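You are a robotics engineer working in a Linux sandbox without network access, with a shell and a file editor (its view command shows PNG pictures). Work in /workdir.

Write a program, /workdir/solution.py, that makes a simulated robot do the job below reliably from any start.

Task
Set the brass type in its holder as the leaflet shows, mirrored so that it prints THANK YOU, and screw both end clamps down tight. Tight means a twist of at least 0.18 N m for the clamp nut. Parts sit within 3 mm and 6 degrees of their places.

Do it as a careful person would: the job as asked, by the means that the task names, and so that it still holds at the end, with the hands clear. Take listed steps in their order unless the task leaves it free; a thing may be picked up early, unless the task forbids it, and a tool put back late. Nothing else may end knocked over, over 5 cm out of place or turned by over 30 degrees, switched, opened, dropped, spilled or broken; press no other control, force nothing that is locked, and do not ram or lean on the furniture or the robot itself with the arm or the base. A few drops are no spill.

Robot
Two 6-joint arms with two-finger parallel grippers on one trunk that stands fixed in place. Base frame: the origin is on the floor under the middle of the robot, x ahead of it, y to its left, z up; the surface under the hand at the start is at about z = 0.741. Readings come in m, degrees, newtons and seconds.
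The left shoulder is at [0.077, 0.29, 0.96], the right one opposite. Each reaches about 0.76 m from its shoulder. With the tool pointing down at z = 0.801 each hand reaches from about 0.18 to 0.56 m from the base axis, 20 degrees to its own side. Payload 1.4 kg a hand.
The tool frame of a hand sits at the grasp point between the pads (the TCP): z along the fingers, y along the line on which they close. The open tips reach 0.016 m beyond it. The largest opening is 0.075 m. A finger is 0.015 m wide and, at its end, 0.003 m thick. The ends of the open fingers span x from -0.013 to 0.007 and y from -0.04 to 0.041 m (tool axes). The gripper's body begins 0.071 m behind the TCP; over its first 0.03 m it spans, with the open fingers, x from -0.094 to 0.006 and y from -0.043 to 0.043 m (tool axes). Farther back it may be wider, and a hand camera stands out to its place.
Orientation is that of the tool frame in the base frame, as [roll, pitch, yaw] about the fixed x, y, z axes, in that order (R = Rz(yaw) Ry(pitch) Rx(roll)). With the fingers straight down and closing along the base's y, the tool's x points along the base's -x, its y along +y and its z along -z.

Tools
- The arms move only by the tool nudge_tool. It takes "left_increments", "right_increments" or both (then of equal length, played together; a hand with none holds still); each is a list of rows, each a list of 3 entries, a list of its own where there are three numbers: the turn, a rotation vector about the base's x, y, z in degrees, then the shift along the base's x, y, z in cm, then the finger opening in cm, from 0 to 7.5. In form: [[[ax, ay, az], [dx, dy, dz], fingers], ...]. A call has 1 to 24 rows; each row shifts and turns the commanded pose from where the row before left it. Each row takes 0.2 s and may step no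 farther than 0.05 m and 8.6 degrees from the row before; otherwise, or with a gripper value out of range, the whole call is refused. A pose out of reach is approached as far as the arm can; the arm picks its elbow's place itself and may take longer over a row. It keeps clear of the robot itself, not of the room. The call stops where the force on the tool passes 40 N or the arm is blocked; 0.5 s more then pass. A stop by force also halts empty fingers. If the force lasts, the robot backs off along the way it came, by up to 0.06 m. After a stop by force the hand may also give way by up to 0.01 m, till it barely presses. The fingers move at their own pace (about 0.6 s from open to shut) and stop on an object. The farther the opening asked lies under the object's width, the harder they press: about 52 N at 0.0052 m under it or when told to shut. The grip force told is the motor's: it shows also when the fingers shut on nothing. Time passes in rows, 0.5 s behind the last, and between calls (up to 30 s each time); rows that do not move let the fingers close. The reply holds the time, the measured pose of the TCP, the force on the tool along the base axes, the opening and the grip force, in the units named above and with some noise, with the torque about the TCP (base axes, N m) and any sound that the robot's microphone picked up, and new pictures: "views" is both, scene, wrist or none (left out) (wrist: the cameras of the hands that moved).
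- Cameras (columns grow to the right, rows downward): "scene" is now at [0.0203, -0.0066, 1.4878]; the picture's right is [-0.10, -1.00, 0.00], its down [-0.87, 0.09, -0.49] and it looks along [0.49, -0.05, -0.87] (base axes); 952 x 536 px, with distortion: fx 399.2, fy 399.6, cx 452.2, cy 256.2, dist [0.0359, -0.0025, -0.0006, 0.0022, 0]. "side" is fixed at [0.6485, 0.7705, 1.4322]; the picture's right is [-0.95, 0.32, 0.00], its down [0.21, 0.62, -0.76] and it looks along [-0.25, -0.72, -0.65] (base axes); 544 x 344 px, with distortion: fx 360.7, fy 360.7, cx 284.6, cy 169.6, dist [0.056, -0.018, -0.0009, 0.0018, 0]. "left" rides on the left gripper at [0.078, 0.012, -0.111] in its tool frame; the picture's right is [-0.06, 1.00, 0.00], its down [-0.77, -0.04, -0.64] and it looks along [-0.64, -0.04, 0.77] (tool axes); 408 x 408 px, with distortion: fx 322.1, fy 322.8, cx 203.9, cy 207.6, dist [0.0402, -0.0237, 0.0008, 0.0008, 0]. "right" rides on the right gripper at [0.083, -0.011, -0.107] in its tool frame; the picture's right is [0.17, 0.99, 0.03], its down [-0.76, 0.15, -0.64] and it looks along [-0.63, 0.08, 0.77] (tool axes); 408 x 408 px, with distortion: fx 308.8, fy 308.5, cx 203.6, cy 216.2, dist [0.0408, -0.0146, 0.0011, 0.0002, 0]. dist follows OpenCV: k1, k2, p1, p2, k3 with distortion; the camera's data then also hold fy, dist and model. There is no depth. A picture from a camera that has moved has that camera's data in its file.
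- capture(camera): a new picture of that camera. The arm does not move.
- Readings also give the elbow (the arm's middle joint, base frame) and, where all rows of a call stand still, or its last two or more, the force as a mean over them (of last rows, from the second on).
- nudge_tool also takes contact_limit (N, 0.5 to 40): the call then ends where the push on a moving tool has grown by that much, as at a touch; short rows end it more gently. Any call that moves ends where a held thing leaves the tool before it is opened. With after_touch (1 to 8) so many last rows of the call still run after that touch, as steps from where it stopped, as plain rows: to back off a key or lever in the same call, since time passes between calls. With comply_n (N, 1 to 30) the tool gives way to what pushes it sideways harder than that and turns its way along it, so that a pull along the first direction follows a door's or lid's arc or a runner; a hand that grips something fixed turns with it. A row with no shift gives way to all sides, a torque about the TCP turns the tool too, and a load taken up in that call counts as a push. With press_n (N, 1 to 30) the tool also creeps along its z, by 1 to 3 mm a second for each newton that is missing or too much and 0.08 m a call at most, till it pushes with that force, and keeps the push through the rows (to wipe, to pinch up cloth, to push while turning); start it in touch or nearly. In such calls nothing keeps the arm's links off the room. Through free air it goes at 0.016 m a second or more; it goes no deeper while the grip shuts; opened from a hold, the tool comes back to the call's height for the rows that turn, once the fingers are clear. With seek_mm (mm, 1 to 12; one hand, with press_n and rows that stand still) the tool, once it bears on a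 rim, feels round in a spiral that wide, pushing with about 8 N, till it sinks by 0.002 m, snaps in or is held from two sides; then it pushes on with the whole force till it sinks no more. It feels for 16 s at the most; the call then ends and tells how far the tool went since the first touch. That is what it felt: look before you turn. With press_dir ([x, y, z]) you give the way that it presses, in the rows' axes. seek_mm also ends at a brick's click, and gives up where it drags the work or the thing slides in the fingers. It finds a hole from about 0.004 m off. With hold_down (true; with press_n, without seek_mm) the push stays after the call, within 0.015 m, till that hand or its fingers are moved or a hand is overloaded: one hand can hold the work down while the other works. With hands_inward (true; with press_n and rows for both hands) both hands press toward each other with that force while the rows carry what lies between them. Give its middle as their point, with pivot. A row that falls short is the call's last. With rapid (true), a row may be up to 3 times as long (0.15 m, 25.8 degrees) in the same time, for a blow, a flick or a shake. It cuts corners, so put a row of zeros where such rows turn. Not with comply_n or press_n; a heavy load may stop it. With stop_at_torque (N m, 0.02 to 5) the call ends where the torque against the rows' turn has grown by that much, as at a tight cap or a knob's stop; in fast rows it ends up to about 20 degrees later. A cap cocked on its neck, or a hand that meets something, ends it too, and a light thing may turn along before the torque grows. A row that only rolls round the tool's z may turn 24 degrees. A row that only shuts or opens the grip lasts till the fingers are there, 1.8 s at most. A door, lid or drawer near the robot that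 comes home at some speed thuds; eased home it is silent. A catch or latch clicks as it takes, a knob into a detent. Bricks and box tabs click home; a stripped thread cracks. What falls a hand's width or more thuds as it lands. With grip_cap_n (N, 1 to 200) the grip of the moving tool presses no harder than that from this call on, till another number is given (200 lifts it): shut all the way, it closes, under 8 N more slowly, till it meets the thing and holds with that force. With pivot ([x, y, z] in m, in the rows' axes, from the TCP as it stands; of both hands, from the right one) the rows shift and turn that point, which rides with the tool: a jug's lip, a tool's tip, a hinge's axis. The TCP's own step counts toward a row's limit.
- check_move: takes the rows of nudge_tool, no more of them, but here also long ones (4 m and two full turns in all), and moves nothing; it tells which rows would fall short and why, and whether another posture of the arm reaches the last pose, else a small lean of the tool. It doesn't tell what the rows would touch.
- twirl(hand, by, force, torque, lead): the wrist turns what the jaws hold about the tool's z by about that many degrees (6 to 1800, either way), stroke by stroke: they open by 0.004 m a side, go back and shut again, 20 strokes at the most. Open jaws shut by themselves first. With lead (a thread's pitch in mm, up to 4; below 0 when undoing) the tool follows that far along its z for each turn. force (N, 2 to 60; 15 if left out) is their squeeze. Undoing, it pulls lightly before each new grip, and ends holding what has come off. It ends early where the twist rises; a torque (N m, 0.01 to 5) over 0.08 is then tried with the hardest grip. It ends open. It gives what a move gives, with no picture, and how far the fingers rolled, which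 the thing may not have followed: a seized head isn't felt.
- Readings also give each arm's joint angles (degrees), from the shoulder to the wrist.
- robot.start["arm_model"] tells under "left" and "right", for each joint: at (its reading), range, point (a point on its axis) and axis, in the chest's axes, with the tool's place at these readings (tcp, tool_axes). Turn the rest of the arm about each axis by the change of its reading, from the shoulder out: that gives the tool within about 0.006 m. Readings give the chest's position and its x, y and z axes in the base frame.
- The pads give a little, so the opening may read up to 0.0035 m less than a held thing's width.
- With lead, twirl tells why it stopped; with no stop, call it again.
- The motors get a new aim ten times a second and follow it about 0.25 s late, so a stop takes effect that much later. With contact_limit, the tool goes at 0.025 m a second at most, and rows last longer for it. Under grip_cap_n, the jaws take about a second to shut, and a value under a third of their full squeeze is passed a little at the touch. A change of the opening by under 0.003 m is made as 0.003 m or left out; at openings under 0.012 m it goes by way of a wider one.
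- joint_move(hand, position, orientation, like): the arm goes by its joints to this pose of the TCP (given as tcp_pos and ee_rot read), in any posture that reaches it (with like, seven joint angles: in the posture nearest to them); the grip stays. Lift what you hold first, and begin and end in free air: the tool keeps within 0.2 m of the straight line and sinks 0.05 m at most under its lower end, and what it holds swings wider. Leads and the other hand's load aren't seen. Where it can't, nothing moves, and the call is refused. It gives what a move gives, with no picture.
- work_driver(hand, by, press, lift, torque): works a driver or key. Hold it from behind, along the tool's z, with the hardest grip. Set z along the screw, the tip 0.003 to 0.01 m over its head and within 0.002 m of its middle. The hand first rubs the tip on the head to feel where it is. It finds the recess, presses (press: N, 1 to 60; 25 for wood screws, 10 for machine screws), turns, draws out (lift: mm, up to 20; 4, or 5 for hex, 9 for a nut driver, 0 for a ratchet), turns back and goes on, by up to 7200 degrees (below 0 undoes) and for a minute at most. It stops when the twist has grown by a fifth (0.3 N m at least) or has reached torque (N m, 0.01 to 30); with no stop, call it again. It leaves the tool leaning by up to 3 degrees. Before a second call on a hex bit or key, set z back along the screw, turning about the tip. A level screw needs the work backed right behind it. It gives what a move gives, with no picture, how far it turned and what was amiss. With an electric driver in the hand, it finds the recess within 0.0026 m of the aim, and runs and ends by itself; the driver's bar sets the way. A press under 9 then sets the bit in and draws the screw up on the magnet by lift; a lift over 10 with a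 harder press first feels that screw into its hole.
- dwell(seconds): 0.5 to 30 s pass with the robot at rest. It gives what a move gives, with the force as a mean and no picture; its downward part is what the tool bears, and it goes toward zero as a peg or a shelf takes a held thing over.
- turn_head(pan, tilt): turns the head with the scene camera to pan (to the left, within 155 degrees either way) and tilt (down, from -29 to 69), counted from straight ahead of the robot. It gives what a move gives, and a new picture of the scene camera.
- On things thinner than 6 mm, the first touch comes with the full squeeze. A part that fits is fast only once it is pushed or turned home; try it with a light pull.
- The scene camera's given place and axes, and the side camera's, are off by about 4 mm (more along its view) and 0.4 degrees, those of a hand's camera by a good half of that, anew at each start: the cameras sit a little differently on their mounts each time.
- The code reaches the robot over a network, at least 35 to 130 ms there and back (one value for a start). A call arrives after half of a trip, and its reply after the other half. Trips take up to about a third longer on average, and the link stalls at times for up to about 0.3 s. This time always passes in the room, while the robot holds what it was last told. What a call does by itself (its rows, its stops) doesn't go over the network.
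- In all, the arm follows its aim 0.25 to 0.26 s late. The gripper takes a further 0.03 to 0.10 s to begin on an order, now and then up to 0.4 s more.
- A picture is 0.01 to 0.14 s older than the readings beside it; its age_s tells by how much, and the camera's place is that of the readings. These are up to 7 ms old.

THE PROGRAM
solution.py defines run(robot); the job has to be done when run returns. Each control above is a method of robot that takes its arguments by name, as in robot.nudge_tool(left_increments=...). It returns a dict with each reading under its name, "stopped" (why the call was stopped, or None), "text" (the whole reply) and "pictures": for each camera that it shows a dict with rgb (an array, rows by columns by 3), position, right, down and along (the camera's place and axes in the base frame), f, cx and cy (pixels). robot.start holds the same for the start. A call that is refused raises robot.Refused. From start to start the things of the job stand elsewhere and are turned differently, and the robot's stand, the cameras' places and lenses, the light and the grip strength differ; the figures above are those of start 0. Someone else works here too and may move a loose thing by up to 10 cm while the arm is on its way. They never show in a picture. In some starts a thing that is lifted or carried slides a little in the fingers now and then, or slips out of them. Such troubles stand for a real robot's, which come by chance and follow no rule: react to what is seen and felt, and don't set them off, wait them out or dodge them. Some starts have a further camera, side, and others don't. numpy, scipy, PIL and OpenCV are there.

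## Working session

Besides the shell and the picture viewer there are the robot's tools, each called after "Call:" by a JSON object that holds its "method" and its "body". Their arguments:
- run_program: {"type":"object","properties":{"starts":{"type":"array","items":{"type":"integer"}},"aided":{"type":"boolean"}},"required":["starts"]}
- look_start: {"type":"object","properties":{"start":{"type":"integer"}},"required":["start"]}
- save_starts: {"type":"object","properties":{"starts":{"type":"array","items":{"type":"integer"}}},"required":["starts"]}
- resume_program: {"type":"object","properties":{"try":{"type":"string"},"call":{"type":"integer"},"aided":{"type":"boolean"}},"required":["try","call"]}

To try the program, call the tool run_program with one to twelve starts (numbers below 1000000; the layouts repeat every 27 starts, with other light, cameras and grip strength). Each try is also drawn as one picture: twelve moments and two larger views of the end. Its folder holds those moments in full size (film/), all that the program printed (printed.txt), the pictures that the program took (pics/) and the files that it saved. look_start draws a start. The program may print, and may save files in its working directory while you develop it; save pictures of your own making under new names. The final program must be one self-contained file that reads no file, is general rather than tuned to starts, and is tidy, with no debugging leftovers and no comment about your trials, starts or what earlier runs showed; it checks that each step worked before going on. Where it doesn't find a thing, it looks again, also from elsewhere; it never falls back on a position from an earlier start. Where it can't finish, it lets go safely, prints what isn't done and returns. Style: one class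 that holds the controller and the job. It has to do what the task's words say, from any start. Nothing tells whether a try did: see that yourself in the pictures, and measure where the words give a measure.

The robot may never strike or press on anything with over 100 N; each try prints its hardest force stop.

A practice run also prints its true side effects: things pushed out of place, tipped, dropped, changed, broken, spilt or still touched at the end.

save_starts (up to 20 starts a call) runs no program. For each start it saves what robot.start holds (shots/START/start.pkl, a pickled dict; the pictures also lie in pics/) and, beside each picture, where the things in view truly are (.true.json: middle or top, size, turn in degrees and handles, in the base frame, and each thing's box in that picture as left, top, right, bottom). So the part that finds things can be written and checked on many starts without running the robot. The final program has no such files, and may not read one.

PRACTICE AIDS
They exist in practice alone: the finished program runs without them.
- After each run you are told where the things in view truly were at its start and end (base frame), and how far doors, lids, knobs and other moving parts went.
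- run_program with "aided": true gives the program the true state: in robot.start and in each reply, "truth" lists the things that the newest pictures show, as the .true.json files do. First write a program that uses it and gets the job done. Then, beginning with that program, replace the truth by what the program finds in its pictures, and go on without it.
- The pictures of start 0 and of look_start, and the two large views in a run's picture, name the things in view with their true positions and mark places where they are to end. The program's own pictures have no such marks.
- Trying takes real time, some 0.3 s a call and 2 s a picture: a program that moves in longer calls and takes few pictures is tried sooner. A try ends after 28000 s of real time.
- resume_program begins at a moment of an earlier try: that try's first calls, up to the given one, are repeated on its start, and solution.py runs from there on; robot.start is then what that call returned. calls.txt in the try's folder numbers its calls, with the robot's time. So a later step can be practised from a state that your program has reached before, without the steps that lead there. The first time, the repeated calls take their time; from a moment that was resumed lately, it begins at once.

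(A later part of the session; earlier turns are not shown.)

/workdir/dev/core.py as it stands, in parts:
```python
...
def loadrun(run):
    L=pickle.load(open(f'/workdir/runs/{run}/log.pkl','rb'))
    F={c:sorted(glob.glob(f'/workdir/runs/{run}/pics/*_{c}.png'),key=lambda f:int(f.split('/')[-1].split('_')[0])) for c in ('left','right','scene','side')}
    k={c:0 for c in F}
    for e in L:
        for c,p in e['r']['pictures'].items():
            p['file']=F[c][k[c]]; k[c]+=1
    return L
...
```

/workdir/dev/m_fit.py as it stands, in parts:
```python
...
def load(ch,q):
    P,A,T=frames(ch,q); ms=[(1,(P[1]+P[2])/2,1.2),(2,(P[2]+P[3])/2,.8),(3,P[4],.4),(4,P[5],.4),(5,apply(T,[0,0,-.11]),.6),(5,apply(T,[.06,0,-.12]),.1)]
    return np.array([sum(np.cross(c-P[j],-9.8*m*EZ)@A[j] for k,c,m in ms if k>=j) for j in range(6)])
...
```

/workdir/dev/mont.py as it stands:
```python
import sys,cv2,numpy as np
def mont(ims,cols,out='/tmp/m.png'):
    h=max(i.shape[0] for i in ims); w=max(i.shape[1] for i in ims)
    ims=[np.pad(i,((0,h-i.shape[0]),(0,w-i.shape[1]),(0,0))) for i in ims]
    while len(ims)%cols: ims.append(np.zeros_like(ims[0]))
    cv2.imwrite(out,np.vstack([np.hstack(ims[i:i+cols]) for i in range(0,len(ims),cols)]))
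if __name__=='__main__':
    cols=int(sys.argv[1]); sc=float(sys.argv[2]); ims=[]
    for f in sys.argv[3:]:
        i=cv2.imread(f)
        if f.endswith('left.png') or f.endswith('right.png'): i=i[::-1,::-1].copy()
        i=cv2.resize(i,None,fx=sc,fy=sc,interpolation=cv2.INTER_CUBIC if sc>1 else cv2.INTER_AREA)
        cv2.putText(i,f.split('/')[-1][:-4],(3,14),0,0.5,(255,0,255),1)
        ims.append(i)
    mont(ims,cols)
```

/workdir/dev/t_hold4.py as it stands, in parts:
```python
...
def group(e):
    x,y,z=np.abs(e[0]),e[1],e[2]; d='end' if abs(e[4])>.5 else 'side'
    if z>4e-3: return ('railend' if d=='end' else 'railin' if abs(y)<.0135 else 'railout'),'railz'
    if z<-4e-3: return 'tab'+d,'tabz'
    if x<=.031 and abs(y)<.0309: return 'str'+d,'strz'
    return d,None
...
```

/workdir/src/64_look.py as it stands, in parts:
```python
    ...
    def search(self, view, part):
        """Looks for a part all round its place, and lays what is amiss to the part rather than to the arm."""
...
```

```bash
cd /workdir; cat dev/build.py dev/ed.py dev/check.py; cat src/10_geometry.py src/40_arm.py
```

```text
import glob,sys,re
s=''.join(open(f).read() for f in sorted(glob.glob('/workdir/src/*.py')))
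res=[a[7:] for a in sys.argv if a.startswith('resume=')]; sys.argv=[a for a in sys.argv if not a.startswith('resume=')]
if res:
    import base64
    run,n=res[0].split(':'); s+='\nRESUME=%r\n'%base64.b64encode(open(f'/workdir/runs/{run}/cp{n}.pkl','rb').read())
if len(sys.argv)>1:
    s=s.replace('share=float(np.average(found, weights=edges[:, 7])))','share=float(np.average(found, weights=edges[:, 7])), debug=(edges, pixels, normals, offsets, weights))')
    s+='\n\n'+open('/workdir/dev/logger.py').read()+''.join('\n'+open(f).read() for f in sys.argv[1:] if f!='-')
else:
    s=''.join(l for l in s.splitlines(True) if not re.match(r'\s*self\.(note\w*|say|checkpoint)\(',l))
compile(s,'solution.py','exec')
open('/workdir/solution.py','w').write(s)
import glob
def F(n): return glob.glob(f'/workdir/src/{n}_*')[0]
def sub(n,a,b):
    s=open(F(n)).read(); assert s.count(a)>=1,(n,a); open(F(n),'w').write(s.replace(a,b))
def cut(n,a,b,new):
    s=open(F(n)).read(); i=s.index(a); j=s.index(b,i) if b else len(s); open(F(n),'w').write(s[:i]+new+s[j:])
from core import *
np.set_printoptions(precision=1,suppress=True,linewidth=200)
def report(T):
    nuts=[t for t in T if tname(t)=='nut']; d={tname(t):t for t in T}
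    if len(nuts)<2 or 'T' not in d: return 'incomplete truth'
    a,b=(np.array(t['centre'][:2]) for t in nuts)
    if np.linalg.norm(a-d['T']['centre'][:2])>np.linalg.norm(b-d['T']['centre'][:2]): a,b=b,a; nuts=nuts[::-1]
    H=upright([*(a+b)/2,0],np.arctan2(*(a-b)[::-1])); out=[f'studs {np.linalg.norm(a-b)*1e3:.1f} nutyaw',*[round(wrap(t['yaw']*DEG-yaw_of(H))/DEG) for t in nuts]]
    for s in leaflet():
        if s.name=='nut': continue
        e=min((between(H@s.seat,tpose(t,BEVEL)) for t in T if tname(t)==s.name),key=lambda e:abs(e[0]))
        out.append(f"{s.name[:2]}({e[0]*1e3:.1f},{e[1]*1e3:.1f},{wrap(e[5],np.pi if s.name in REVERSIBLE else 2*np.pi)/DEG:.0f})")
    return ' '.join(map(str,out))
if __name__=='__main__':
  for r in sorted(glob.glob('/workdir/runs/'+sys.argv[1]+'*')):
    L=pickle.load(open(r+'/log.pkl','rb'))
    print(r.split('/')[-1],report(L[-1]['r'].get('truth',[])))
"""Sets the brass type of THANK YOU in its holder and screws both end clamps down.

Lengths are in metres and angles in radians; a pose is a 4 x 4 matrix. The holder's frame has
x along the row to the right, y away from the red stripe and z up from the top of the plate.
A part's frame stands on its foot and is parallel to the holder's once the part is in place.
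"""
import itertools
from collections import Counter
from contextlib import suppress
from types import SimpleNamespace as Record

import cv2
import numpy as np
from scipy.ndimage import gaussian_filter1d
from scipy.spatial import ConvexHull
from scipy.spatial.transform import Rotation

MM = 0.001
DEG = np.pi / 180
EX, EY, EZ = np.eye(3)


# ---------------------------------------------------------------- geometry

def rotation(vector):
    return cv2.Rodrigues(np.asarray(vector, float))[0]


def rotation_vector(matrix):
    skew = (matrix - matrix.T)[[2, 0, 1], [1, 2, 0]] / 2
    if np.trace(matrix) < -0.9:
        return Rotation.from_matrix(matrix).as_rotvec()
    return skew / np.sinc(np.arctan2(np.linalg.norm(skew), (np.trace(matrix) - 1) / 2) / np.pi)


def pose(position=(0, 0, 0), axes=np.eye(3)):
    result = np.eye(4)
    result[:3, :3] = axes
    result[:3, 3] = position
    return result


def upright(position, yaw):
    return pose(position, rotation(yaw * EZ))


def inverse(frame):
    return pose(-frame[:3, 3] @ frame[:3, :3], frame[:3, :3].T)


def apply(frame, points):
    return np.asarray(points) @ frame[:3, :3].T + frame[:3, 3]


def screw(vector):
    """The pose for three shifts followed by a rotation vector."""
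    return pose(vector[:3], rotation(vector[3:]))


def between(first, second):
    """The shift and turn that lead from the first pose to the second, in the first one's axes."""
    step = inverse(first) @ second
    return np.r_[step[:3, 3], rotation_vector(step[:3, :3])]


def shifted(frame, shift):
    return pose(frame[:3, 3] + shift, frame[:3, :3])


def turned(frame, vector, pivot):
    turn = rotation(vector)
    return pose(pivot + turn @ (frame[:3, 3] - pivot), turn @ frame[:3, :3])


def wrap(angle, period=2 * np.pi):
    return (angle + period / 2) % period - period / 2


def yaw_of(frame):
    return np.arctan2(frame[1, 0] - frame[0, 1], frame[0, 0] + frame[1, 1])


def unit(vectors):
    return vectors / np.maximum(np.linalg.norm(vectors, axis=-1, keepdims=True), 1e-12)


def tool_axes(heading, lean, bank=0.0):
    """Fingers down with the camera looking along heading, then swung to the left by bank and forward by lean."""
    return rotation(heading * EZ) @ rotation(bank * EX) @ rotation(-lean * EY) @ np.diag([-1.0, 1.0, -1.0])


def corners(xs, ys, zs):
    return np.array(list(itertools.product(xs, ys, zs)), float)


def solid(points):
    """The bounding planes of the convex hull of the points."""
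    return np.unique(ConvexHull(points).equations.round(9), axis=0)


def clearance(points, planes):
    return (points @ planes[:, :3].T + planes[:, 3]).max(-1)


def hidden(eye, points, planes, margin):
    """Whether the lines from the eye to the points pass through a solid grown by the margin."""
    start = planes[:, :3] @ eye + planes[:, 3] - margin
    end = points @ planes[:, :3].T + planes[:, 3] - margin
    cross = start / np.where(np.abs(start - end) < 1e-12, 1e-12, start - end)
    enter = np.where(start > 0, np.where(end > 0, 2, cross), 0).max(-1)
    leave = np.where((start <= 0) & (end > 0), cross, 1).min(-1)
    return enter < leave


def arc(x, y, radius, first=0, last=345, count=24):
    angles = np.linspace(first, last, count) * DEG
    return [(x + radius * np.cos(a), y + radius * np.sin(a)) for a in angles]


def rectangle(left, right, near, far):
    return [(left, near), (right, near), (right, far), (left, far)]



# ---------------------------------------------------------------- arm kinematics

MOVING_JOINTS = [0, 1, 3, 4, 5, 6]
# What is unknown about an arm: its stand's shift and tilt, each joint's offset and passing play,
# and a further shift that comes as the elbow straightens.
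SHIFT, TILT, OFFSET, PLAY, STRETCH = slice(0, 3), slice(3, 5), slice(5, 11), slice(11, 17), slice(17, 20)
PLAY_SIZE = np.array([0.12, 0.08, 0.08, 0.14, 0.16, 0.12]) * DEG
ARM_SIGMA = np.r_[np.array([10, 4, 10]) * MM, np.array([0.6, 1.6, 0.6, 2, 2, 4.5, 1.6, 2.5]) * DEG, PLAY_SIZE,
                  np.full(3, 6 * MM)]
BACKLASH = np.array([0.19, 0, 0, 0, 0, 0]) * DEG


def make_chain(model, chest):
    """An arm's six joints in the base frame; the axes of the last two meet at the wrist."""
    def rows(key):
        return np.array(model[key], float)[MOVING_JOINTS]

    points, axes = apply(chest, rows("point")), unit(rows("axis")) @ chest[:3, :3].T
    tool = chest @ pose(model["tcp"], Rotation.from_matrix(np.transpose(model["tool_axes"])).as_matrix())
    return Record(zero=rows("at") * DEG, limits=rows("range") * DEG, points=points, axes=axes, tool=tool,
                  wrist=points[5] + axes[5] * (axes[5] @ (points[4] - points[5])))


def forward(chain, joints):
    frame = chain.tool
    for axis, point, angle in zip(chain.axes[::-1], chain.points[::-1], (joints - chain.zero)[::-1]):
        frame = turned(frame, axis * angle, point)
    return frame


def angle_about(axis, first, second):
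    sine = axis @ (first[[1, 2, 0]] * second[[2, 0, 1]] - first[[2, 0, 1]] * second[[1, 2, 0]])
    return np.arctan2(sine, first @ second - (first @ axis) * (second @ axis))


def solve_joints(chain, tool):
    """The joint angles, elbow up, that give the tool's pose; None beyond the stretched arm."""
    axes, points, normal = chain.axes, chain.points, chain.axes[1]
    motion = tool @ inverse(chain.tool)
    swing = angle_about(axes[0], chain.wrist - points[0], apply(motion, chain.wrist) - points[0])
    motion = turned(motion, -swing * axes[0], points[0])
    turn = motion[:3, :3]
    pitch = angle_about(normal, axes[5], turn @ axes[5])
    turn = rotation(-pitch * normal) @ turn
    side = angle_about(axes[4], axes[5], turn @ axes[5])
    roll = angle_about(axes[5], axes[4], rotation(-side * axes[4]) @ turn @ axes[4])
    span = apply(motion, chain.wrist) - rotation(pitch * normal) @ (chain.wrist - points[3]) - points[1]
    upper, fore = points[2] - points[1], points[3] - points[2]
    cosine = (span @ span - upper @ upper - fore @ fore) / (2 * np.linalg.norm(upper) * np.linalg.norm(fore))
    if abs(cosine) >= 1:
        return None
    elbow = np.arccos(cosine) - angle_about(normal, upper, fore)
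    shoulder = angle_about(normal, upper + rotation(elbow * normal) @ fore, span)
    return wrap(chain.zero + [swing, shoulder, elbow, pitch - shoulder - elbow, side, roll])


def freedom(chain, joints):
    """The least angle by which the joints could still turn before a limit or the stretched elbow."""
    if joints is None:
        return -1.0
    return min((joints - chain.limits[:, 0]).min(), (chain.limits[:, 1] - joints).min(), (joints[2] - 20 * DEG) / 2)


def mismatch(tool, target):
    """The shift and turn from the tool to the target in base axes."""
    return np.r_[target[:3, 3] - tool[:3, 3], rotation_vector(target[:3, :3] @ tool[:3, :3].T)]


def slopes_at(chain, joints, point):
    """How a point of the tool shifts, and the tool turns, with each joint."""
    tool = forward(chain, joints) @ pose(point)
    return np.transpose([mismatch(tool, forward(chain, joints + step) @ pose(point)) for step in 1e-5 * np.eye(6)]) / 1e-5


def polar_pose(chain, bearing, reach, height, heading=0.0, lean=0.0, bank=0.0):
    """The tool's pose from its bearing and distance from the arm's stand; heading counts from the bearing."""
    x, y = chain.points[0, :2] + reach * np.array([np.cos(bearing), np.sin(bearing)])
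    return pose((x, y, height), tool_axes(bearing + heading, lean, bank))


def polar_of(chain, tool):
    x, y = tool[:2, 3] - chain.points[0, :2]
    bearing, heading = np.arctan2(y, x), np.arctan2(-tool[0, 1], tool[1, 1])
    return np.array([bearing, np.hypot(x, y), tool[2, 3], wrap(heading - bearing),
                     np.arctan2(-tool[2, 0], -tool[2, 2]), np.arcsin(tool[2, 1])])


def eased(chain, path, pace):
    """Joint angles, a row apart, that start and end gently along a path of joint angles."""
    path = np.array(path)
    tools = [forward(chain, joints) for joints in path]
    steps = np.array([mismatch(*pair) for pair in zip(tools, tools[1:])])
    rows = np.max([np.linalg.norm(steps[:, :3], axis=1) / (34 * MM), np.linalg.norm(steps[:, 3:], axis=1) / (6.8 * DEG),
                   np.abs(np.diff(path, axis=0)).max(1) / (7.5 * DEG)], 0) / pace
    marks = np.r_[0, np.cumsum(rows + 1e-9)]
    ramp = np.arange(1, np.ceil(marks[-1] + 1.6) + 1)
    speeds = np.minimum(ramp, ramp[::-1]).clip(0, 2.5)
    reached = np.cumsum(speeds) / speeds.sum() * marks[-1]
    return list(np.transpose([np.interp(reached, marks, column) for column in path.T]))


def stand_of(chain, errors, elbow):
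    """How the arm's stand seems displaced at this reading of the elbow; a big shift fades as the arm stretches."""
    fading = errors[STRETCH] - errors[SHIFT] * np.linalg.norm(errors[SHIFT]) / (20 * MM)
    shift = errors[SHIFT] + fading / (1 + (elbow / (35 * DEG)) ** 4)
    return shifted(turned(np.eye(4), [*errors[TILT], 0], chain.points[0]), shift)


def true_pose(chain, errors, joints):
    """Where the tool truly is at these joint readings."""
    return stand_of(chain, errors, joints[2]) @ forward(chain, joints + errors[OFFSET] + errors[PLAY])


def readings_for(chain, errors, tool):
    """The joint readings at which the tool truly has this pose, or None."""
    stand = stand_of(chain, errors, 60 * DEG)
    for _ in range(6):
        joints = solve_joints(chain, inverse(stand) @ tool)
        if joints is None:
            return None
        joints = joints - errors[OFFSET] - errors[PLAY]
        change = stand_of(chain, errors, joints[2]) - stand
        if np.abs(change).max() < 0.2 * MM:
            break
        stand += 0.8 * change
    return joints


# ---------------------------------------------------------------- the running estimate of everything unknown

def add_unknowns(belief, mean, sigma):
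    """Adds independent unknowns to the estimate and gives their slots."""
    slots = len(belief.mean) + np.arange(len(mean))
    belief.mean, belief.spread = np.pad(belief.mean, (0, len(mean))), np.pad(belief.spread, (0, len(mean)))
    reset_unknowns(belief, slots, mean, sigma)
    return slots


def reset_unknowns(belief, slots, mean, sigma):
    fade_unknowns(belief, slots, np.zeros(len(slots)), sigma)
    belief.mean[slots] = mean


def fade_unknowns(belief, slots, kept, sigma):
    """Keeps only a share of what is known on these unknowns, which scatter about zero."""
    belief.mean[slots] *= kept
    belief.spread[slots] *= kept[:, None]
    belief.spread[:, slots] *= kept
    belief.spread[slots, slots] += (1 - kept ** 2) * np.square(sigma)


def doubt_unknowns(belief, slots, sigma):
    belief.spread[slots, slots] += np.square(sigma)


def linearise(predict, mean, slots):
    """A predicted pose and how it shifts and turns with each of the slots."""
    centre, columns = predict(mean), []
    for slot in slots:
        nudged = mean.copy()
        nudged[slot] += 1e-5
        columns.append(between(centre, predict(nudged)) / 1e-5)
    return centre, np.transpose(columns)


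def foresee(belief, predict, slots):
    """A predicted pose and its covariance."""
    centre, slopes = linearise(predict, belief.mean, slots)
    return centre, slopes @ belief.spread[np.ix_(slots, slots)] @ slopes.T


def assimilate(belief, predict, slots, measured, information, gate=60):
    """Updates the estimate with a measured pose unless that is too far from the predicted one."""
    strengths, directions = np.linalg.eigh((information + information.T) / 2)
    whiten, mean = (directions * np.sqrt(strengths.clip(0))).T, belief.mean
    for _ in range(2):
        centre, slopes = linearise(predict, mean, slots)
        surprise = whiten @ (between(centre, measured) + slopes @ (mean - belief.mean)[slots])
        slopes = whiten @ slopes
        cross = belief.spread[:, slots] @ slopes.T
        inner = np.linalg.inv(slopes @ cross[slots] + np.eye(6))
        mean = belief.mean + cross @ inner @ surprise
    if surprise @ inner @ surprise > gate:
        return False
    spread = belief.spread - cross @ inner @ cross.T
    belief.mean, belief.spread = mean, (spread + spread.T) / 2
    return True


def blunted(fit, shift, turn, depth=0.0):
    """A fit's information, less what a shape's own faults put in doubt; depth is a share of the distance."""
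    floor = np.diag(np.r_[np.full(3, shift), np.broadcast_to(turn, 3)] ** 2)
    eye = depth * inverse(fit.pose)[:3, 3]
    floor[:3, :3] += np.outer(eye, eye)
    return fit.information @ np.linalg.inv(np.eye(6) + floor @ fit.information)
```

```bash
cd /workdir/dev; cat show.py | head -30; python3 show.py 042_start39 3 1.2 1024 1026 1065 1075 1078 1096 plain; ls ../runs/042_start39/film | head -20
```

```text
# show.py run cols scale n1 n2 ... [crop=r]
from core import *
run,cols,sc=sys.argv[1],int(sys.argv[2]),float(sys.argv[3]); L={e['n']:e for e in loadrun(run)}; ims=[]
crop=[int(a[5:]) for a in sys.argv if a.startswith('crop=')]; plain='plain' in sys.argv
ns=[]
for a in sys.argv[4:]:
    if a[0].isdigit(): ns+=[int(a)] if '-' not in a else [n for n in range(int(a.split('-')[0]),int(a.split('-')[1])+1) if n in L and L[n]['r']['pictures']]
for n in ns:
    e=L[n]
    for h,p in e['r']['pictures'].items():
        i=cv2.resize(cv2.imread(p['file']),None,fx=sc,fy=sc,interpolation=cv2.INTER_CUBIC if sc>1 else cv2.INTER_AREA)
        for f in [] if plain else e['fits']:
            for u,k in zip(f['px'],f['w']): cv2.circle(i,tuple(np.round(((u+.5)*sc-.5)*16).astype(int)),10,(255,0,255) if k>.2 else (255,255,0),-1,cv2.LINE_AA,4)
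        if h!='scene':
            if crop and 'mount' in e:
                u=((project(make_view(pic(p)),apply(e['mount'][h],TIP*EZ))+.5)*sc).astype(int); r=int(crop[0]*sc); i=np.pad(i,((r,r),(r,r),(0,0)))[u[1]:u[1]+2*r,u[0]:u[0]+2*r]
            i=i[::-1,::-1].copy()
        cv2.putText(i,f"{n} "+' '.join(f"{f['tag'].split()[-1]}:{f['share']:.2f}" for f in e['fits']),(3,14),0,.45,(0,255,255),1); ims.append(i)
mont(ims,cols)
00_0s.png
01_46s.png
02_114s.png
03_189s.png
04_293s.png
05_460s.png
06_699s.png
07_859s.png
08_1058s.png
09_1302s.png
10_1566s.png
11_1915s.png
```

View /tmp/m.png

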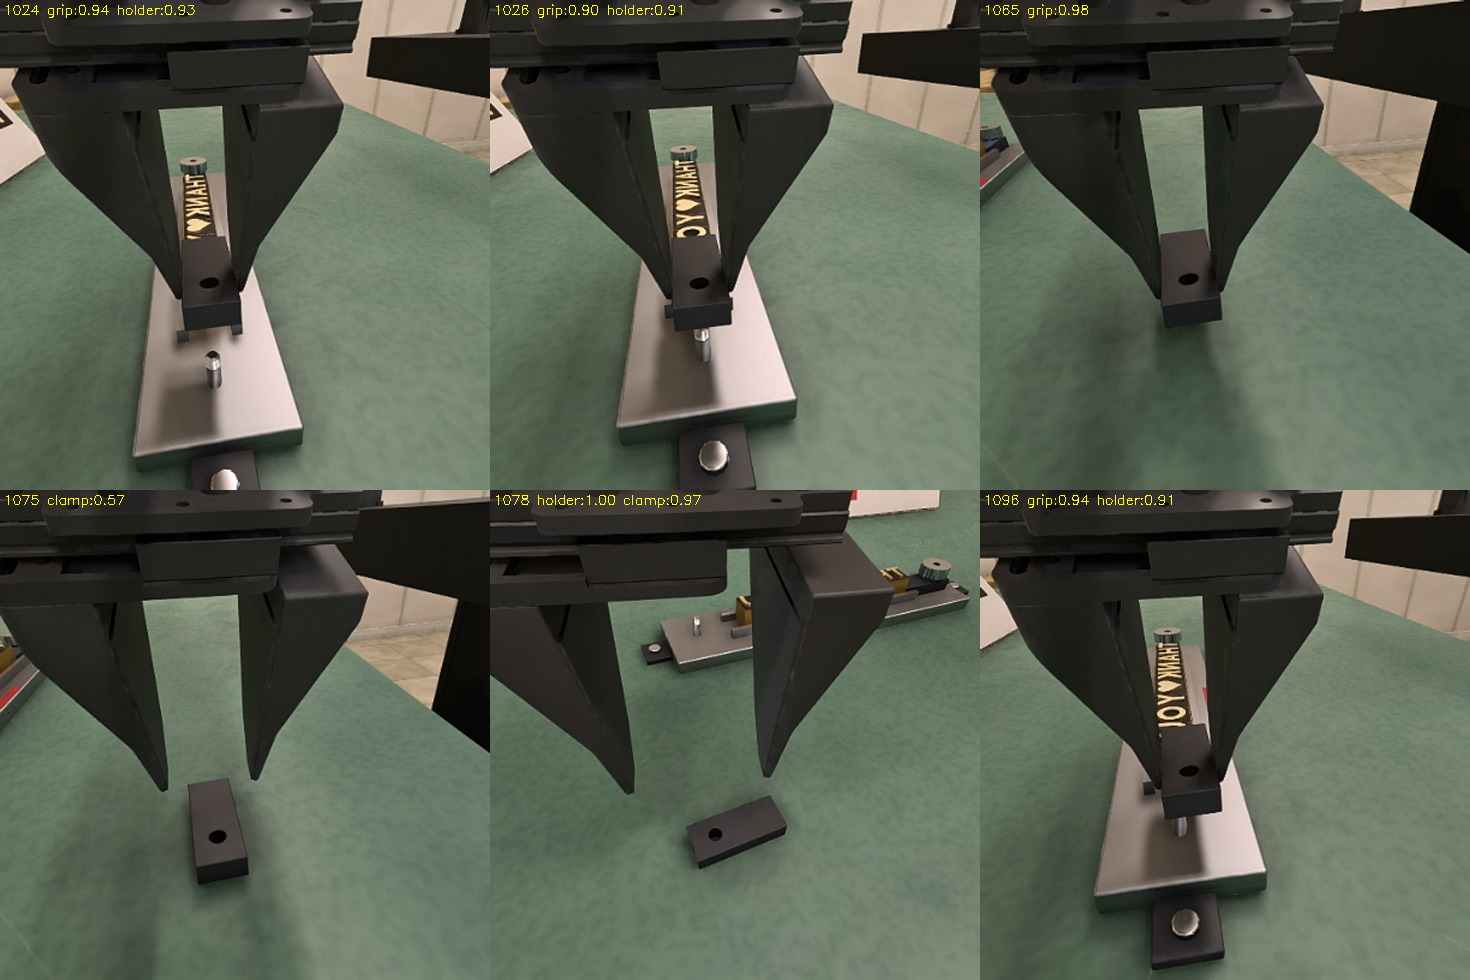

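```bash
cd /workdir/dev; cat > t_tmp.py <<'E'
from core import *
np.set_printoptions(precision=1,suppress=True,linewidth=200)
L={e['n']:e for e in loadrun('042_start39')}
for n in list(range(994,1062))+list(range(1094,1108)):
    if n not in L: continue
    r=L[n]['r']
    if 'left_force' in r: print(n,np.array(r['left_tcp_pos'])*1e3,np.array(r['left_joint angles']),np.array(r['left_force']),np.array(r['left_wrist_torque'])*100)
E
python3 t_tmp.py; python3 - <<'E'
import pickle,glob
s=pickle.load(open(sorted(glob.glob('/workdir/shots/*/start.pkl'))[0],'rb'))
print(s['arm_model']['left']['range'])
E
```

```text
994 [558.8 131.2 804.5] [ 16.2  61.5   0.   51.   59.6  67.8 -78.2] [ 3.2 -1.  -2.2] [ 9. -2. -3.]
996 [559.3 131.1 804.6] [ 16.2  61.5   0.   51.   59.5  67.8 -78.2] [ 6.7 -2.  -1.7] [10. -2. -2.]
997 [559.1 131.1 804.3] [ 16.2  61.5   0.   51.1  59.5  67.8 -78.2] [ 0.4 -0.6 -1.2] [ 6. -2. -3.]
998 [559.8 131.  804.3] [ 16.2  61.5   0.   51.   59.3  67.8 -78.2] [ 2.7  0.  -1.2] [ 7.  2. -2.]
999 [560.9 130.6 804.3] [ 16.2  61.6   0.   51.   59.   67.8 -78.2] [ 6.7 -1.7 -0.6] [ 7.  3. -5.]
1000 [560.9 129.4 804.9] [ 16.2  61.5   0.   51.   59.   67.3 -78.1] [ 8.8 -2.7 -0.3] [15.  1. -2.]
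1001 [560.8 129.4 804.5] [ 16.2  61.6   0.   51.   59.   67.4 -78.1] [ 4.7 -1.6 -1. ] [ 3.  2. -6.]
1002 [558.8 130.8 800.1] [ 16.1  61.6   0.   51.8  58.5  67.4 -78.1] [ 5.6 -2.  -1.8] [1. 2. 0.]
1003 [559.4 130.2 800.1] [ 16.2  61.6   0.   51.8  58.3  67.5 -78.1] [ 5.3 -1.9 -0.8] [ 1.  2. -5.]
1004 [559.9 130.3 800. ] [ 16.1  61.6   0.   51.8  58.2  67.5 -78.1] [ 5.1 -1.6 -0.5] [-1.  3. -3.]
1005 [559.5 130.2 797.9] [ 16.2  61.7   0.   52.2  57.8  67.5 -78.1] [ 5.4 -0.9 -0.9] [-2.  1. -6.]
1006 [558.4 130.7 795.3] [ 16.2  61.7   0.   52.7  57.5  67.5 -78.1] [ 5.8 -1.3 -1.3] [-3.  3. -2.]
1007 [559.4 130.4 795.6] [ 16.2  61.7   0.   52.7  57.2  67.5 -78.1] [ 5.   0.2 -0.1] [ 1.  5. -2.]
1008 [558.4 130.7 793.5] [ 16.2  61.8   0.   53.1  56.9  67.5 -78.1] [ 4.4 -1.1 -0.8] [ 2.  5. -3.]
1009 [559.2 130.7 793.6] [ 16.1  61.7   0.   53.1  56.8  67.4 -78.1] [ 4.2 -0.3 -0.7] [ 3. -2. -5.]
1010 [558.6 129.9 793.2] [ 16.2  61.7   0.   53.3  56.7  67.3 -78. ] [-3.   0.7 -0.7] [ 6. -4. -3.]
1011 [559.5 129.4 794.8] [ 16.1  61.7   0.   53.   56.7  67.2 -78. ] [ 0.7 -0.8 -0.7] [ 3. -1.  2.]
1012 [559.4 128.9 794.5] [ 16.2  61.7   0.   52.9  56.8  67.2 -77.9] [0. 0. 0.] [ 1.  3. -4.]
1013 [559.8 128.5 793.3] [ 16.1  61.8   0.   53.2  56.3  66.7 -77.9] [ 4.  -1.5 -0.7] [11.  0. -6.]
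1014 [558.8 129.1 791.2] [ 16.1  61.8   0.   53.6  56.   66.8 -77.9] [ 3.7 -0.2 -0.7] [-1.  2. -5.]
1015 [559.1 128.8 790.1] [ 16.1  61.8   0.   53.8  55.7  66.8 -77.9] [ 3.3  0.1 -0.5] [4. 5. 2.]
1016 [558.  129.  786.9] [ 16.1  61.9   0.   54.5  55.2  66.8 -77.9] [ 4.6 -1.5 -1. ] [ 3.  7. -6.]
1017 [558.  129.2 786.7] [ 16.1  61.9   0.   54.5  55.1  66.8 -77.9] [ 0.4  0.2 -0.1] [ 7.  0. -6.]
1018 [558.4 129.1 786.6] [ 16.1  61.9   0.   54.5  55.   66.8 -77.9] [-0.3  0.6 -1.3] [ 6.  0. -5.]
1019 [558.4 129.1 786.5] [ 16.1  61.9   0.   54.6  55.   66.8 -77.9] [-3.  -0.2 -0.8] [ 5.  3. -5.]
1020 [559.2 128.8 786.7] [ 16.1  61.9   0.   54.5  54.8  66.8 -77.9] [2.9 0.2 1. ] [ 4.  4. -5.]
1021 [560.1 128.7 823.6] [ 16.1  60.6   0.   48.5  62.4  66.8 -77.9] [ 0.2 -0.2 -3.5] [-4. -5. -3.]
1022 [557.7 122.5 828.5] [ 17.2  61.1   0.   46.3  64.5  68.  -77.5] [-8.8  2.3  0. ] [-5. -8. -6.]
1023 [557.1 122.3 813.4] [ 17.4  62.3   0.   47.4  62.8  68.3 -77.6] [ 0.7 -0.8  0.9] [-1.  5.  2.]
1025 [558.2 125.7 797.5] [ 16.7  62.8   0.   50.1  59.4  67.3 -77.9] [ 3.6 -0.7  3.1] [-5. 11.  4.]
1027 [558.3 125.9 797.6] [ 16.6  62.8   0.   50.1  59.4  67.3 -77.9] [ 4.8 -1.1  2.8] [-2. 10.  6.]
1028 [558.1 126.  797.1] [ 16.6  62.8   0.   50.2  59.3  67.3 -77.9] [-6.1  0.6  2.4] [-3.  8.  3.]
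1029 [558.4 125.9 797.4] [ 16.6  62.8   0.   50.1  59.4  67.4 -77.9] [ 4.4 -1.2  3.6] [-5. 10. -2.]
1030 [558.2 125.9 797.1] [ 16.6  62.8   0.   50.2  59.3  67.4 -77.9] [-0.9  0.7  3. ] [-3. 16.  0.]
1031 [558.2 125.9 796.9] [ 16.6  62.8   0.   50.3  59.2  67.4 -77.9] [-6.9  1.9  2.6] [-3. 13.  3.]
1032 [558.3 125.9 796.8] [ 16.6  62.8   0.   50.3  59.2  67.4 -77.9] [-4.7  0.4  4.2] [-1. 13. -3.]
1033 [558.4 125.8 796.7] [ 16.6  62.8   0.   50.3  59.2  67.4 -77.9] [-5.4  0.5  4.3] [-3. 15.  3.]
1034 [558.4 125.4 796.6] [ 16.7  63.    0.   50.   59.4  67.4 -77.9] [-6.7  2.7  3.5] [-8. 16. -1.]
1035 [558.7 125.5 796.5] [ 16.7  63.1   0.   49.8  59.4  67.4 -77.9] [-7.4  2.2  3.9] [-6.  9. -3.]
1036 [558.9 125.6 796.2] [ 16.7  63.2   0.   49.7  59.5  67.4 -77.9] [-6.8  2.3  4.9] [-8. 12. -3.]
1037 [559.8 124.6 795.8] [ 16.6  63.2   0.   49.7  59.2  67.  -77.9] [-5.5  1.9  4.7] [-8. 16. -3.]
1038 [559.8 124.4 795.8] [ 16.6  63.2   0.   49.7  59.1  67.  -77.9] [-2.6  1.1  6. ] [-1. 19. -3.]
1039 [560.1 124.7 795.4] [ 16.6  63.3   0.   49.7  59.   67.  -77.9] [ 0.8 -0.5  6.3] [-5. 17. -3.]
1040 [560.  124.4 794.4] [ 16.6  63.3   0.   50.   58.8  67.  -77.9] [-2.8  1.5  5.6] [-5. 18. -1.]
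1041 [560.4 124.3 793.3] [ 16.6  63.3   0.   50.1  58.5  67.  -77.9] [1.  0.3 6.2] [-10.  20.  -1.]
1042 [560.1 124.6 792.6] [ 16.5  63.4   0.   50.2  58.4  66.8 -77.9] [-5.2  0.8  6.1] [-12.  13.  -1.]
1043 [560.2 124.5 791.9] [ 16.5  63.4   0.   50.3  58.3  66.8 -77.9] [-4.   0.9  5.6] [-5. 19. -2.]
1044 [560.  124.3 791.5] [ 16.6  63.4   0.   50.4  58.2  66.8 -77.9] [-6.3  2.3  6.8] [-4. 16.  1.]
1045 [560.2 124.1 791.6] [ 16.6  63.5   0.   50.3  58.2  66.8 -77.9] [1.1 0.3 9.1] [ 0. 22. -5.]
1046 [560.2 124.3 791.4] [ 16.6  63.6   0.   50.   58.5  66.8 -77.9] [-4.8  1.6  7.9] [-7. 15. -3.]
1047 [560.5 124.2 791.2] [ 16.6  63.7   0.   49.9  58.5  66.8 -77.9] [ 2.6  0.5 10.1] [ 1. 18.  0.]
1048 [560.6 124.6 791.2] [ 16.5  63.7   0.   49.9  58.5  66.7 -77.9] [1.3 0.8 8.7] [15. 21. -4.]
1049 [560.6 123.9 791.1] [ 16.5  63.7   0.   49.8  58.5  66.7 -77.8] [ 2.9 -0.4 10.6] [20. 21.  2.]
1050 [560.5 123.9 791.1] [ 16.6  63.4   0.   50.4  58.   66.7 -77.8] [ 5.  -0.5 11.2] [23. 23. -1.]
1051 [560.1 123.8 790.7] [ 16.6  63.6   0.   50.1  58.3  66.6 -77.9] [-8.4  1.5  9.5] [17. 16.  3.]
1052 [560.5 124.  790.9] [ 16.5  63.4   0.   50.6  57.9  66.6 -77.8] [ 4.6 -0.7 11. ] [28. 21.  2.]
1054 [560.1 123.4 790.5] [ 16.5  63.3   0.   50.8  57.7  66.2 -77.7] [-1.6  1.1 10.7] [17. 21.  9.]
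1055 [404.1 180.7 759.5] [ 15.1  30.5   0.  121.1  17.2  66.9 -80. ] [ 4.8 -2.6  5.5] [9. 0. 3.]
1057 [374.8 192.5 776.1] [ 15.   26.2   0.  122.1  26.3  68.  -79.9] [ 3.2 -1.  -2. ] [-5. -9. -5.]
1059 [366.3 195.4 777.7] [ 14.9  25.4   0.  122.8  27.8  67.9 -79.7] [-0.2 -0.9 -2.7] [-7. -3.  3.]
1060 [372.9 193.4 759.4] [ 15.   28.9   0.  122.9  23.3  68.1 -79.7] [0.1 0.3 0.1] [-5.  1.  1.]
1061 [375.1 193.2 828.4] [ 15.   18.8   0.  118.   37.8  68.1 -79.8] [-0.1  0.6 -3.4] [-1. -5.  1.]
1095 [553.2 131.  796.1] [ 16.5  62.    0.   51.8  59.6  68.2 -78.3] [-5.8  1.9  0. ] [-2.  3. -7.]
1097 [557.  130.  796.1] [ 16.5  62.1   0.   51.8  58.6  68.3 -78. ] [ 3.4 -0.3  1. ] [-4.  7.  0.]
1098 [557.  129.2 795.9] [ 16.6  62.1   0.   51.8  58.5  68.3 -78. ] [ 0.3  0.5 -0.3] [ 0. -1. -5.]
1099 [556.9 129.2 795.8] [ 16.6  62.1   0.   51.8  58.5  68.3 -78. ] [-1.1  1.  -0.3] [-5. -1. -3.]
1100 [557.  129.2 794.8] [ 16.6  62.3   0.   51.7  58.4  68.3 -78. ] [-8.5  3.1  0. ] [-1. -5. -3.]
1101 [558.9 128.6 795.9] [ 16.6  62.4   0.   51.3  58.4  68.3 -78. ] [-5.3  1.2 -0.5] [ 2.  0. -3.]
1102 [557.9 128.7 793.7] [ 16.6  62.4   0.   51.7  58.1  68.3 -78. ] [ 0.2 -0.3  0.1] [-2.  2. -3.]
1103 [558.4 128.3 791.7] [ 16.6  62.4   0.   52.1  57.5  68.2 -78. ] [ 3.2 -0.5  0.1] [ 9.  0. -1.]
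1104 [558.  128.  791.4] [ 16.6  62.4   0.   52.2  57.4  68.1 -78. ] [-5.1  1.3 -0.3] [ 7. -4. -2.]
1105 [558.4 127.6 791.6] [ 16.7  62.4   0.   52.2  57.4  68.1 -78. ] [-2.7  1.2  0.4] [ 4. -1. -1.]
1106 [558.8 127.3 791.6] [ 16.7  62.5   0.   52.1  57.2  68.  -78. ] [ 0.2 -0.1  1.6] [ 7.  1. -3.]
1107 [559.3 126.9 791.7] [ 16.7  62.5   0.   52.1  57.1  68.  -78. ] [1. 1. 0.] [ 6.  4. -3.]
[[-148.0, 173.0], [-88.0, 118.0], [0.0, 0.0], [2.0, 175.0], [-88.0, 88.0], [2.0, 178.0], [-118.0, 118.0]]
```

```bash
cd /workdir/dev; grep -n "STUD" ../src/20_shapes.py | head -3; cat > t_tmp.py <<'E'
import glob,re
import numpy as np
from collections import Counter
cnt=Counter()
for f in sorted(glob.glob('/workdir/runs/0[34]*/notes.txt')):
    cur=None
    for l in open(f):
        m=re.search(r'\[(\d+)\] MOVE clamp (\w+) (\S+) (\S+) (\S+) True (\S+)',l)
        if m: cur=[m.groups()]; continue
        if cur is None: continue
        m=re.search(r'touched down \[(.*)\]',l)
        if m: cur.append([float(x) for x in m.group(1).split()])
        if 'SITS' in l or 'SETBACK' in l or 'CHECKPOINT' in l:
            cnt[len(cur)-1]+=1
            if len(cur)>2: print(f.split('/')[-2],*cur[0],'|',' '.join(f'{c[2]:.1f}({c[0]:.1f},{c[1]:.1f})' for c in cur[1:]), 'FAIL' if 'SETBACK' in l else '')
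            cur=None
print(cnt)
E
python3 t_tmp.py
```

```text
42:STUD_PLACE, STUD_RADIUS, STUD_HEIGHT = 119.65 * MM, 3 * MM, 18.2 * MM
031_start0 668 left 180.0 5.0 0.0 1.08 | 16.0(0.6,0.1) 16.0(0.7,1.2) -1.6(-0.1,0.1) 
032_start30 954 left 180.0 22.0 0.0 0.6 | 17.0(-0.9,-2.8) 2.0(0.1,-0.8) 
032_start31 55 right 180.0 15.0 0.0 0.3 | 14.3(-0.9,1.5) 14.2(-0.1,1.4) -2.5(-0.3,-0.3) 
032_start32 71 right 180.0 15.0 0.0 0.3 | 14.4(0.4,0.2) -2.3(-0.1,-0.1) 
032_start38 53 right 0.0 15.0 0.0 0.3 | 15.6(0.2,0.8) -0.9(-0.1,0.6) 
034_start29 865 left 180.0 15.0 0.0 0.3 | 14.9(-0.3,-0.3) 15.5(-0.1,-0.4) 15.1(-0.0,-0.3) 14.7(-0.1,0.3) 14.7(-0.9,-0.9) 15.2(0.9,0.6) 14.8(0.2,-0.4) -1.3(-0.2,-0.1) 
034_start44 53 right 180.0 22.0 0.0 0.61 | 14.5(-1.7,3.9) -1.9(-0.3,0.1) 
034_start44 1054 left 180.0 15.0 0.0 0.3 | 3.3(-0.0,0.0) -0.2(0.2,-0.3) 
034_start46 73 left 0.0 15.0 0.0 0.39 | 12.6(1.0,0.4) 14.9(1.1,1.9) -1.5(0.3,0.4) 
037_start115 133 left 0.0 42.0 0.0 6.38 | 9.5(1.5,0.2) -0.3(0.6,0.5) -1.0(1.8,0.6) 
037_start115 937 left 0.0 15.0 0.0 0.34 | 15.8(-0.2,-1.3) 16.5(-0.0,-0.2) 0.1(-0.3,-0.8) 
037_start147 129 right 180.0 22.0 0.0 0.85 | 17.2(-0.2,0.5) 18.0(0.2,-0.5) 1.3(-0.4,-0.8) 
037_start47 61 right 180.0 15.0 0.0 0.33 | -1.4(-0.2,0.4) 0.0(-0.1,0.9) 
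037_start51 1046 left 0.0 15.0 0.0 0.3 | -1.1(-0.0,-0.4) 2.2(-0.8,-0.2) 
037_start52 58 left 0.0 22.0 0.0 0.6 | 14.6(0.6,0.3) -2.6(0.8,0.6) 
037_start53 53 right 0.0 15.0 0.0 0.67 | 14.3(-0.3,1.0) -2.6(0.2,-0.4) 
037_start54 58 left 0.0 22.0 0.0 1.08 | 14.7(-0.2,-0.4) -0.7(0.4,0.7) 
037_start54 1132 left 180.0 5.0 0.0 0.92 | 14.9(0.7,-0.2) -2.1(0.0,0.4) 
037_start55 53 right 180.0 5.0 5.5 2.63 | 14.9(-0.9,1.4) 15.2(0.5,-0.0) 14.9(0.4,0.6) 14.6(1.7,-0.9) -1.7(-0.3,0.6) 
037_start89 85 right 180.0 15.0 0.0 0.3 | 13.8(-0.2,0.3) 13.6(-0.4,0.2) 13.5(0.5,-0.5) 13.6(0.2,0.4) 13.7(0.2,1.1) 13.4(-0.0,0.8) 13.4(0.2,-0.6) -3.0(-0.3,0.1) 
037_start89 903 left 180.0 15.0 0.0 0.3 | 15.6(0.9,0.4) 15.7(-0.9,-2.3) 15.5(0.7,0.5) 16.1(-0.8,-2.3) 15.7(-0.2,-1.6) -0.1(-0.3,-0.4) 
039_start147 130 right 180.0 22.0 0.0 1.31 | 16.0(0.0,0.6) 16.6(-1.0,0.7) -0.2(-0.2,0.3) 
039_start147 1044 left 180.0 22.0 0.0 0.98 | 7.2(-0.3,-0.6) -0.4(-0.5,-0.5) 
039_start33 82 left 0.0 29.0 0.0 2.01 | 16.6(1.6,2.1) 8.0(0.3,1.0) 11.2(0.2,0.7) 0.1(0.3,0.4) 
039_start33 899 left 0.0 22.0 0.0 0.94 | -1.3(0.1,-0.2) 1.5(-0.2,-0.3) 
039_start35 80 right 180.0 15.0 0.0 0.3 | -2.1(-0.4,0.9) -0.1(-0.7,0.5) 
039_start35 899 left 180.0 15.0 0.0 0.3 | 16.2(0.9,0.2) 0.2(-0.0,0.6) 
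039_start39 137 right 180.0 22.0 0.0 1.44 | 13.1(0.5,-0.5) -0.9(-0.4,0.1) 
039_start47 53 right 180.0 15.0 0.0 0.4 | -1.8(-0.3,0.6) 0.4(0.5,-0.5) 
039_start53 53 right 0.0 15.0 0.0 0.73 | 13.9(0.5,-0.2) 14.5(-1.5,1.8) 14.7(-0.5,0.3) 14.5(0.2,-0.5) 14.5(-0.5,0.7) -2.7(0.2,-0.6) 
039_start53 1118 right 0.0 29.0 0.0 2.22 | 0.1(0.5,-0.0) -2.9(2.7,-0.2) 
039_start53 1173 left 180.0 15.0 0.0 0.45 | 17.1(-0.9,-1.9) 1.3(-0.3,-0.3) 
039_start54 53 right 180.0 15.0 0.0 1.45 | 13.2(-0.1,-0.8) 13.2(0.2,0.1) 13.2(-0.5,0.8) 13.4(-1.1,2.3) 13.2(0.2,-0.2) 13.4(-0.5,0.7) 13.2(-0.3,0.7) 13.4(-0.2,0.1) 13.6(-0.2,0.0) 13.3(-0.1,0.7) FAIL
039_start54 263 right 180.0 15.0 0.0 0.3 | 15.0(-0.7,1.3) -2.2(0.4,-0.6) -0.1(0.2,-0.4) 
039_start55 53 right 180.0 15.0 5.5 1.77 | -1.7(0.1,0.1) -0.1(0.2,0.2) 
039_start57 111 left 0.0 15.0 0.0 0.3 | 7.3(-0.2,-0.2) -0.7(0.6,0.9) 
039_start58 842 left 180.0 22.0 0.0 0.85 | 15.2(-0.7,-0.9) 14.9(-0.5,-0.3) 14.9(-0.4,0.2) 14.7(-0.2,0.5) 14.7(-0.5,-0.4) 14.7(-0.5,-1.2) 14.5(-1.0,-1.5) 14.6(-0.6,-1.8) 14.7(-1.3,-1.7) 15.1(-1.0,-0.2) FAIL
039_start58 1108 left 0.0 15.0 0.0 0.54 | 16.1(0.7,1.1) 15.9(0.4,0.4) -0.7(-0.1,0.1) 
039_start68 933 left 0.0 15.0 0.0 0.3 | -0.7(-0.2,-0.4) -0.6(-0.5,-0.8) 5.3(-0.8,-1.0) 16.6(1.1,0.7) 16.7(0.1,0.4) 16.8(1.2,0.8) 16.4(0.0,0.5) 16.8(0.4,0.0) 16.7(0.1,0.6) 16.4(0.4,0.6) FAIL
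042_start39 953 left 180.0 22.0 0.0 0.99 | 16.2(-0.0,-0.7) 12.1(-0.6,-0.8) 21.1(-0.0,-1.9) FAIL
042_start47 927 left 180.0 15.0 0.0 0.3 | 16.0(0.2,-0.5) 0.6(-0.0,-0.3) 
042_start54 53 right 180.0 15.0 0.0 1.51 | 12.8(-0.1,-0.2) 0.1(0.1,0.2) 
042_start56 859 left 180.0 15.0 0.0 0.3 | 14.4(0.3,0.5) 0.5(-0.0,-0.1) 
042_start58 81 right 180.0 15.0 0.0 0.31 | 15.1(-1.0,2.4) -0.4(-0.5,0.5) 
042_start58 899 left 180.0 22.0 0.0 0.86 | 14.7(0.1,-0.6) -0.1(-0.2,0.2) 
042_start61 105 left 0.0 47.0 0.0 7.58 | 9.0(0.5,0.9) 7.7(0.0,0.2) 14.5(0.6,0.4) 22.5(1.1,2.0) 16.9(0.4,0.2) 20.4(0.4,1.3) 22.0(0.8,1.0) 15.9(2.0,0.3) 16.4(2.2,2.1) 17.5(0.4,1.0) FAIL
042_start61 311 right 180.0 36.0 0.0 6.18 | 10.3(-0.4,-0.4) -1.0(0.2,-0.1) 
042_start61 1139 left 0.0 15.0 0.0 0.5 | 16.0(0.4,-0.4) 16.5(-0.3,-2.9) 16.3(0.4,0.6) 0.1(0.1,0.0) 
042_start63 169 left 0.0 29.0 0.0 2.17 | 14.3(0.1,0.0) 1.9(-0.2,-0.4) 
042_start70 53 right 180.0 15.0 0.0 0.3 | 14.4(-0.4,0.7) 15.9(-0.5,1.1) 17.0(-1.1,1.7) -0.2(0.1,0.1) 
042_start78 53 right 180.0 15.0 0.0 0.3 | 15.7(-1.5,1.7) -1.4(-0.4,0.8) 
042_start78 838 left 0.0 15.0 0.0 0.3 | 19.2(-0.6,-2.0) -0.6(0.1,-0.3) 
042_start89 81 right 180.0 15.0 0.0 0.3 | 14.0(-0.4,0.9) -0.6(-0.2,0.2) 
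042_start89 919 left 180.0 15.0 0.0 0.3 | 15.5(-1.4,-1.4) -0.3(-0.2,-0.4) 
Counter({1: 54, 2: 32, 3: 10, 0: 7, 10: 4, 4: 3, 8: 2, 6: 2, 5: 1})
```

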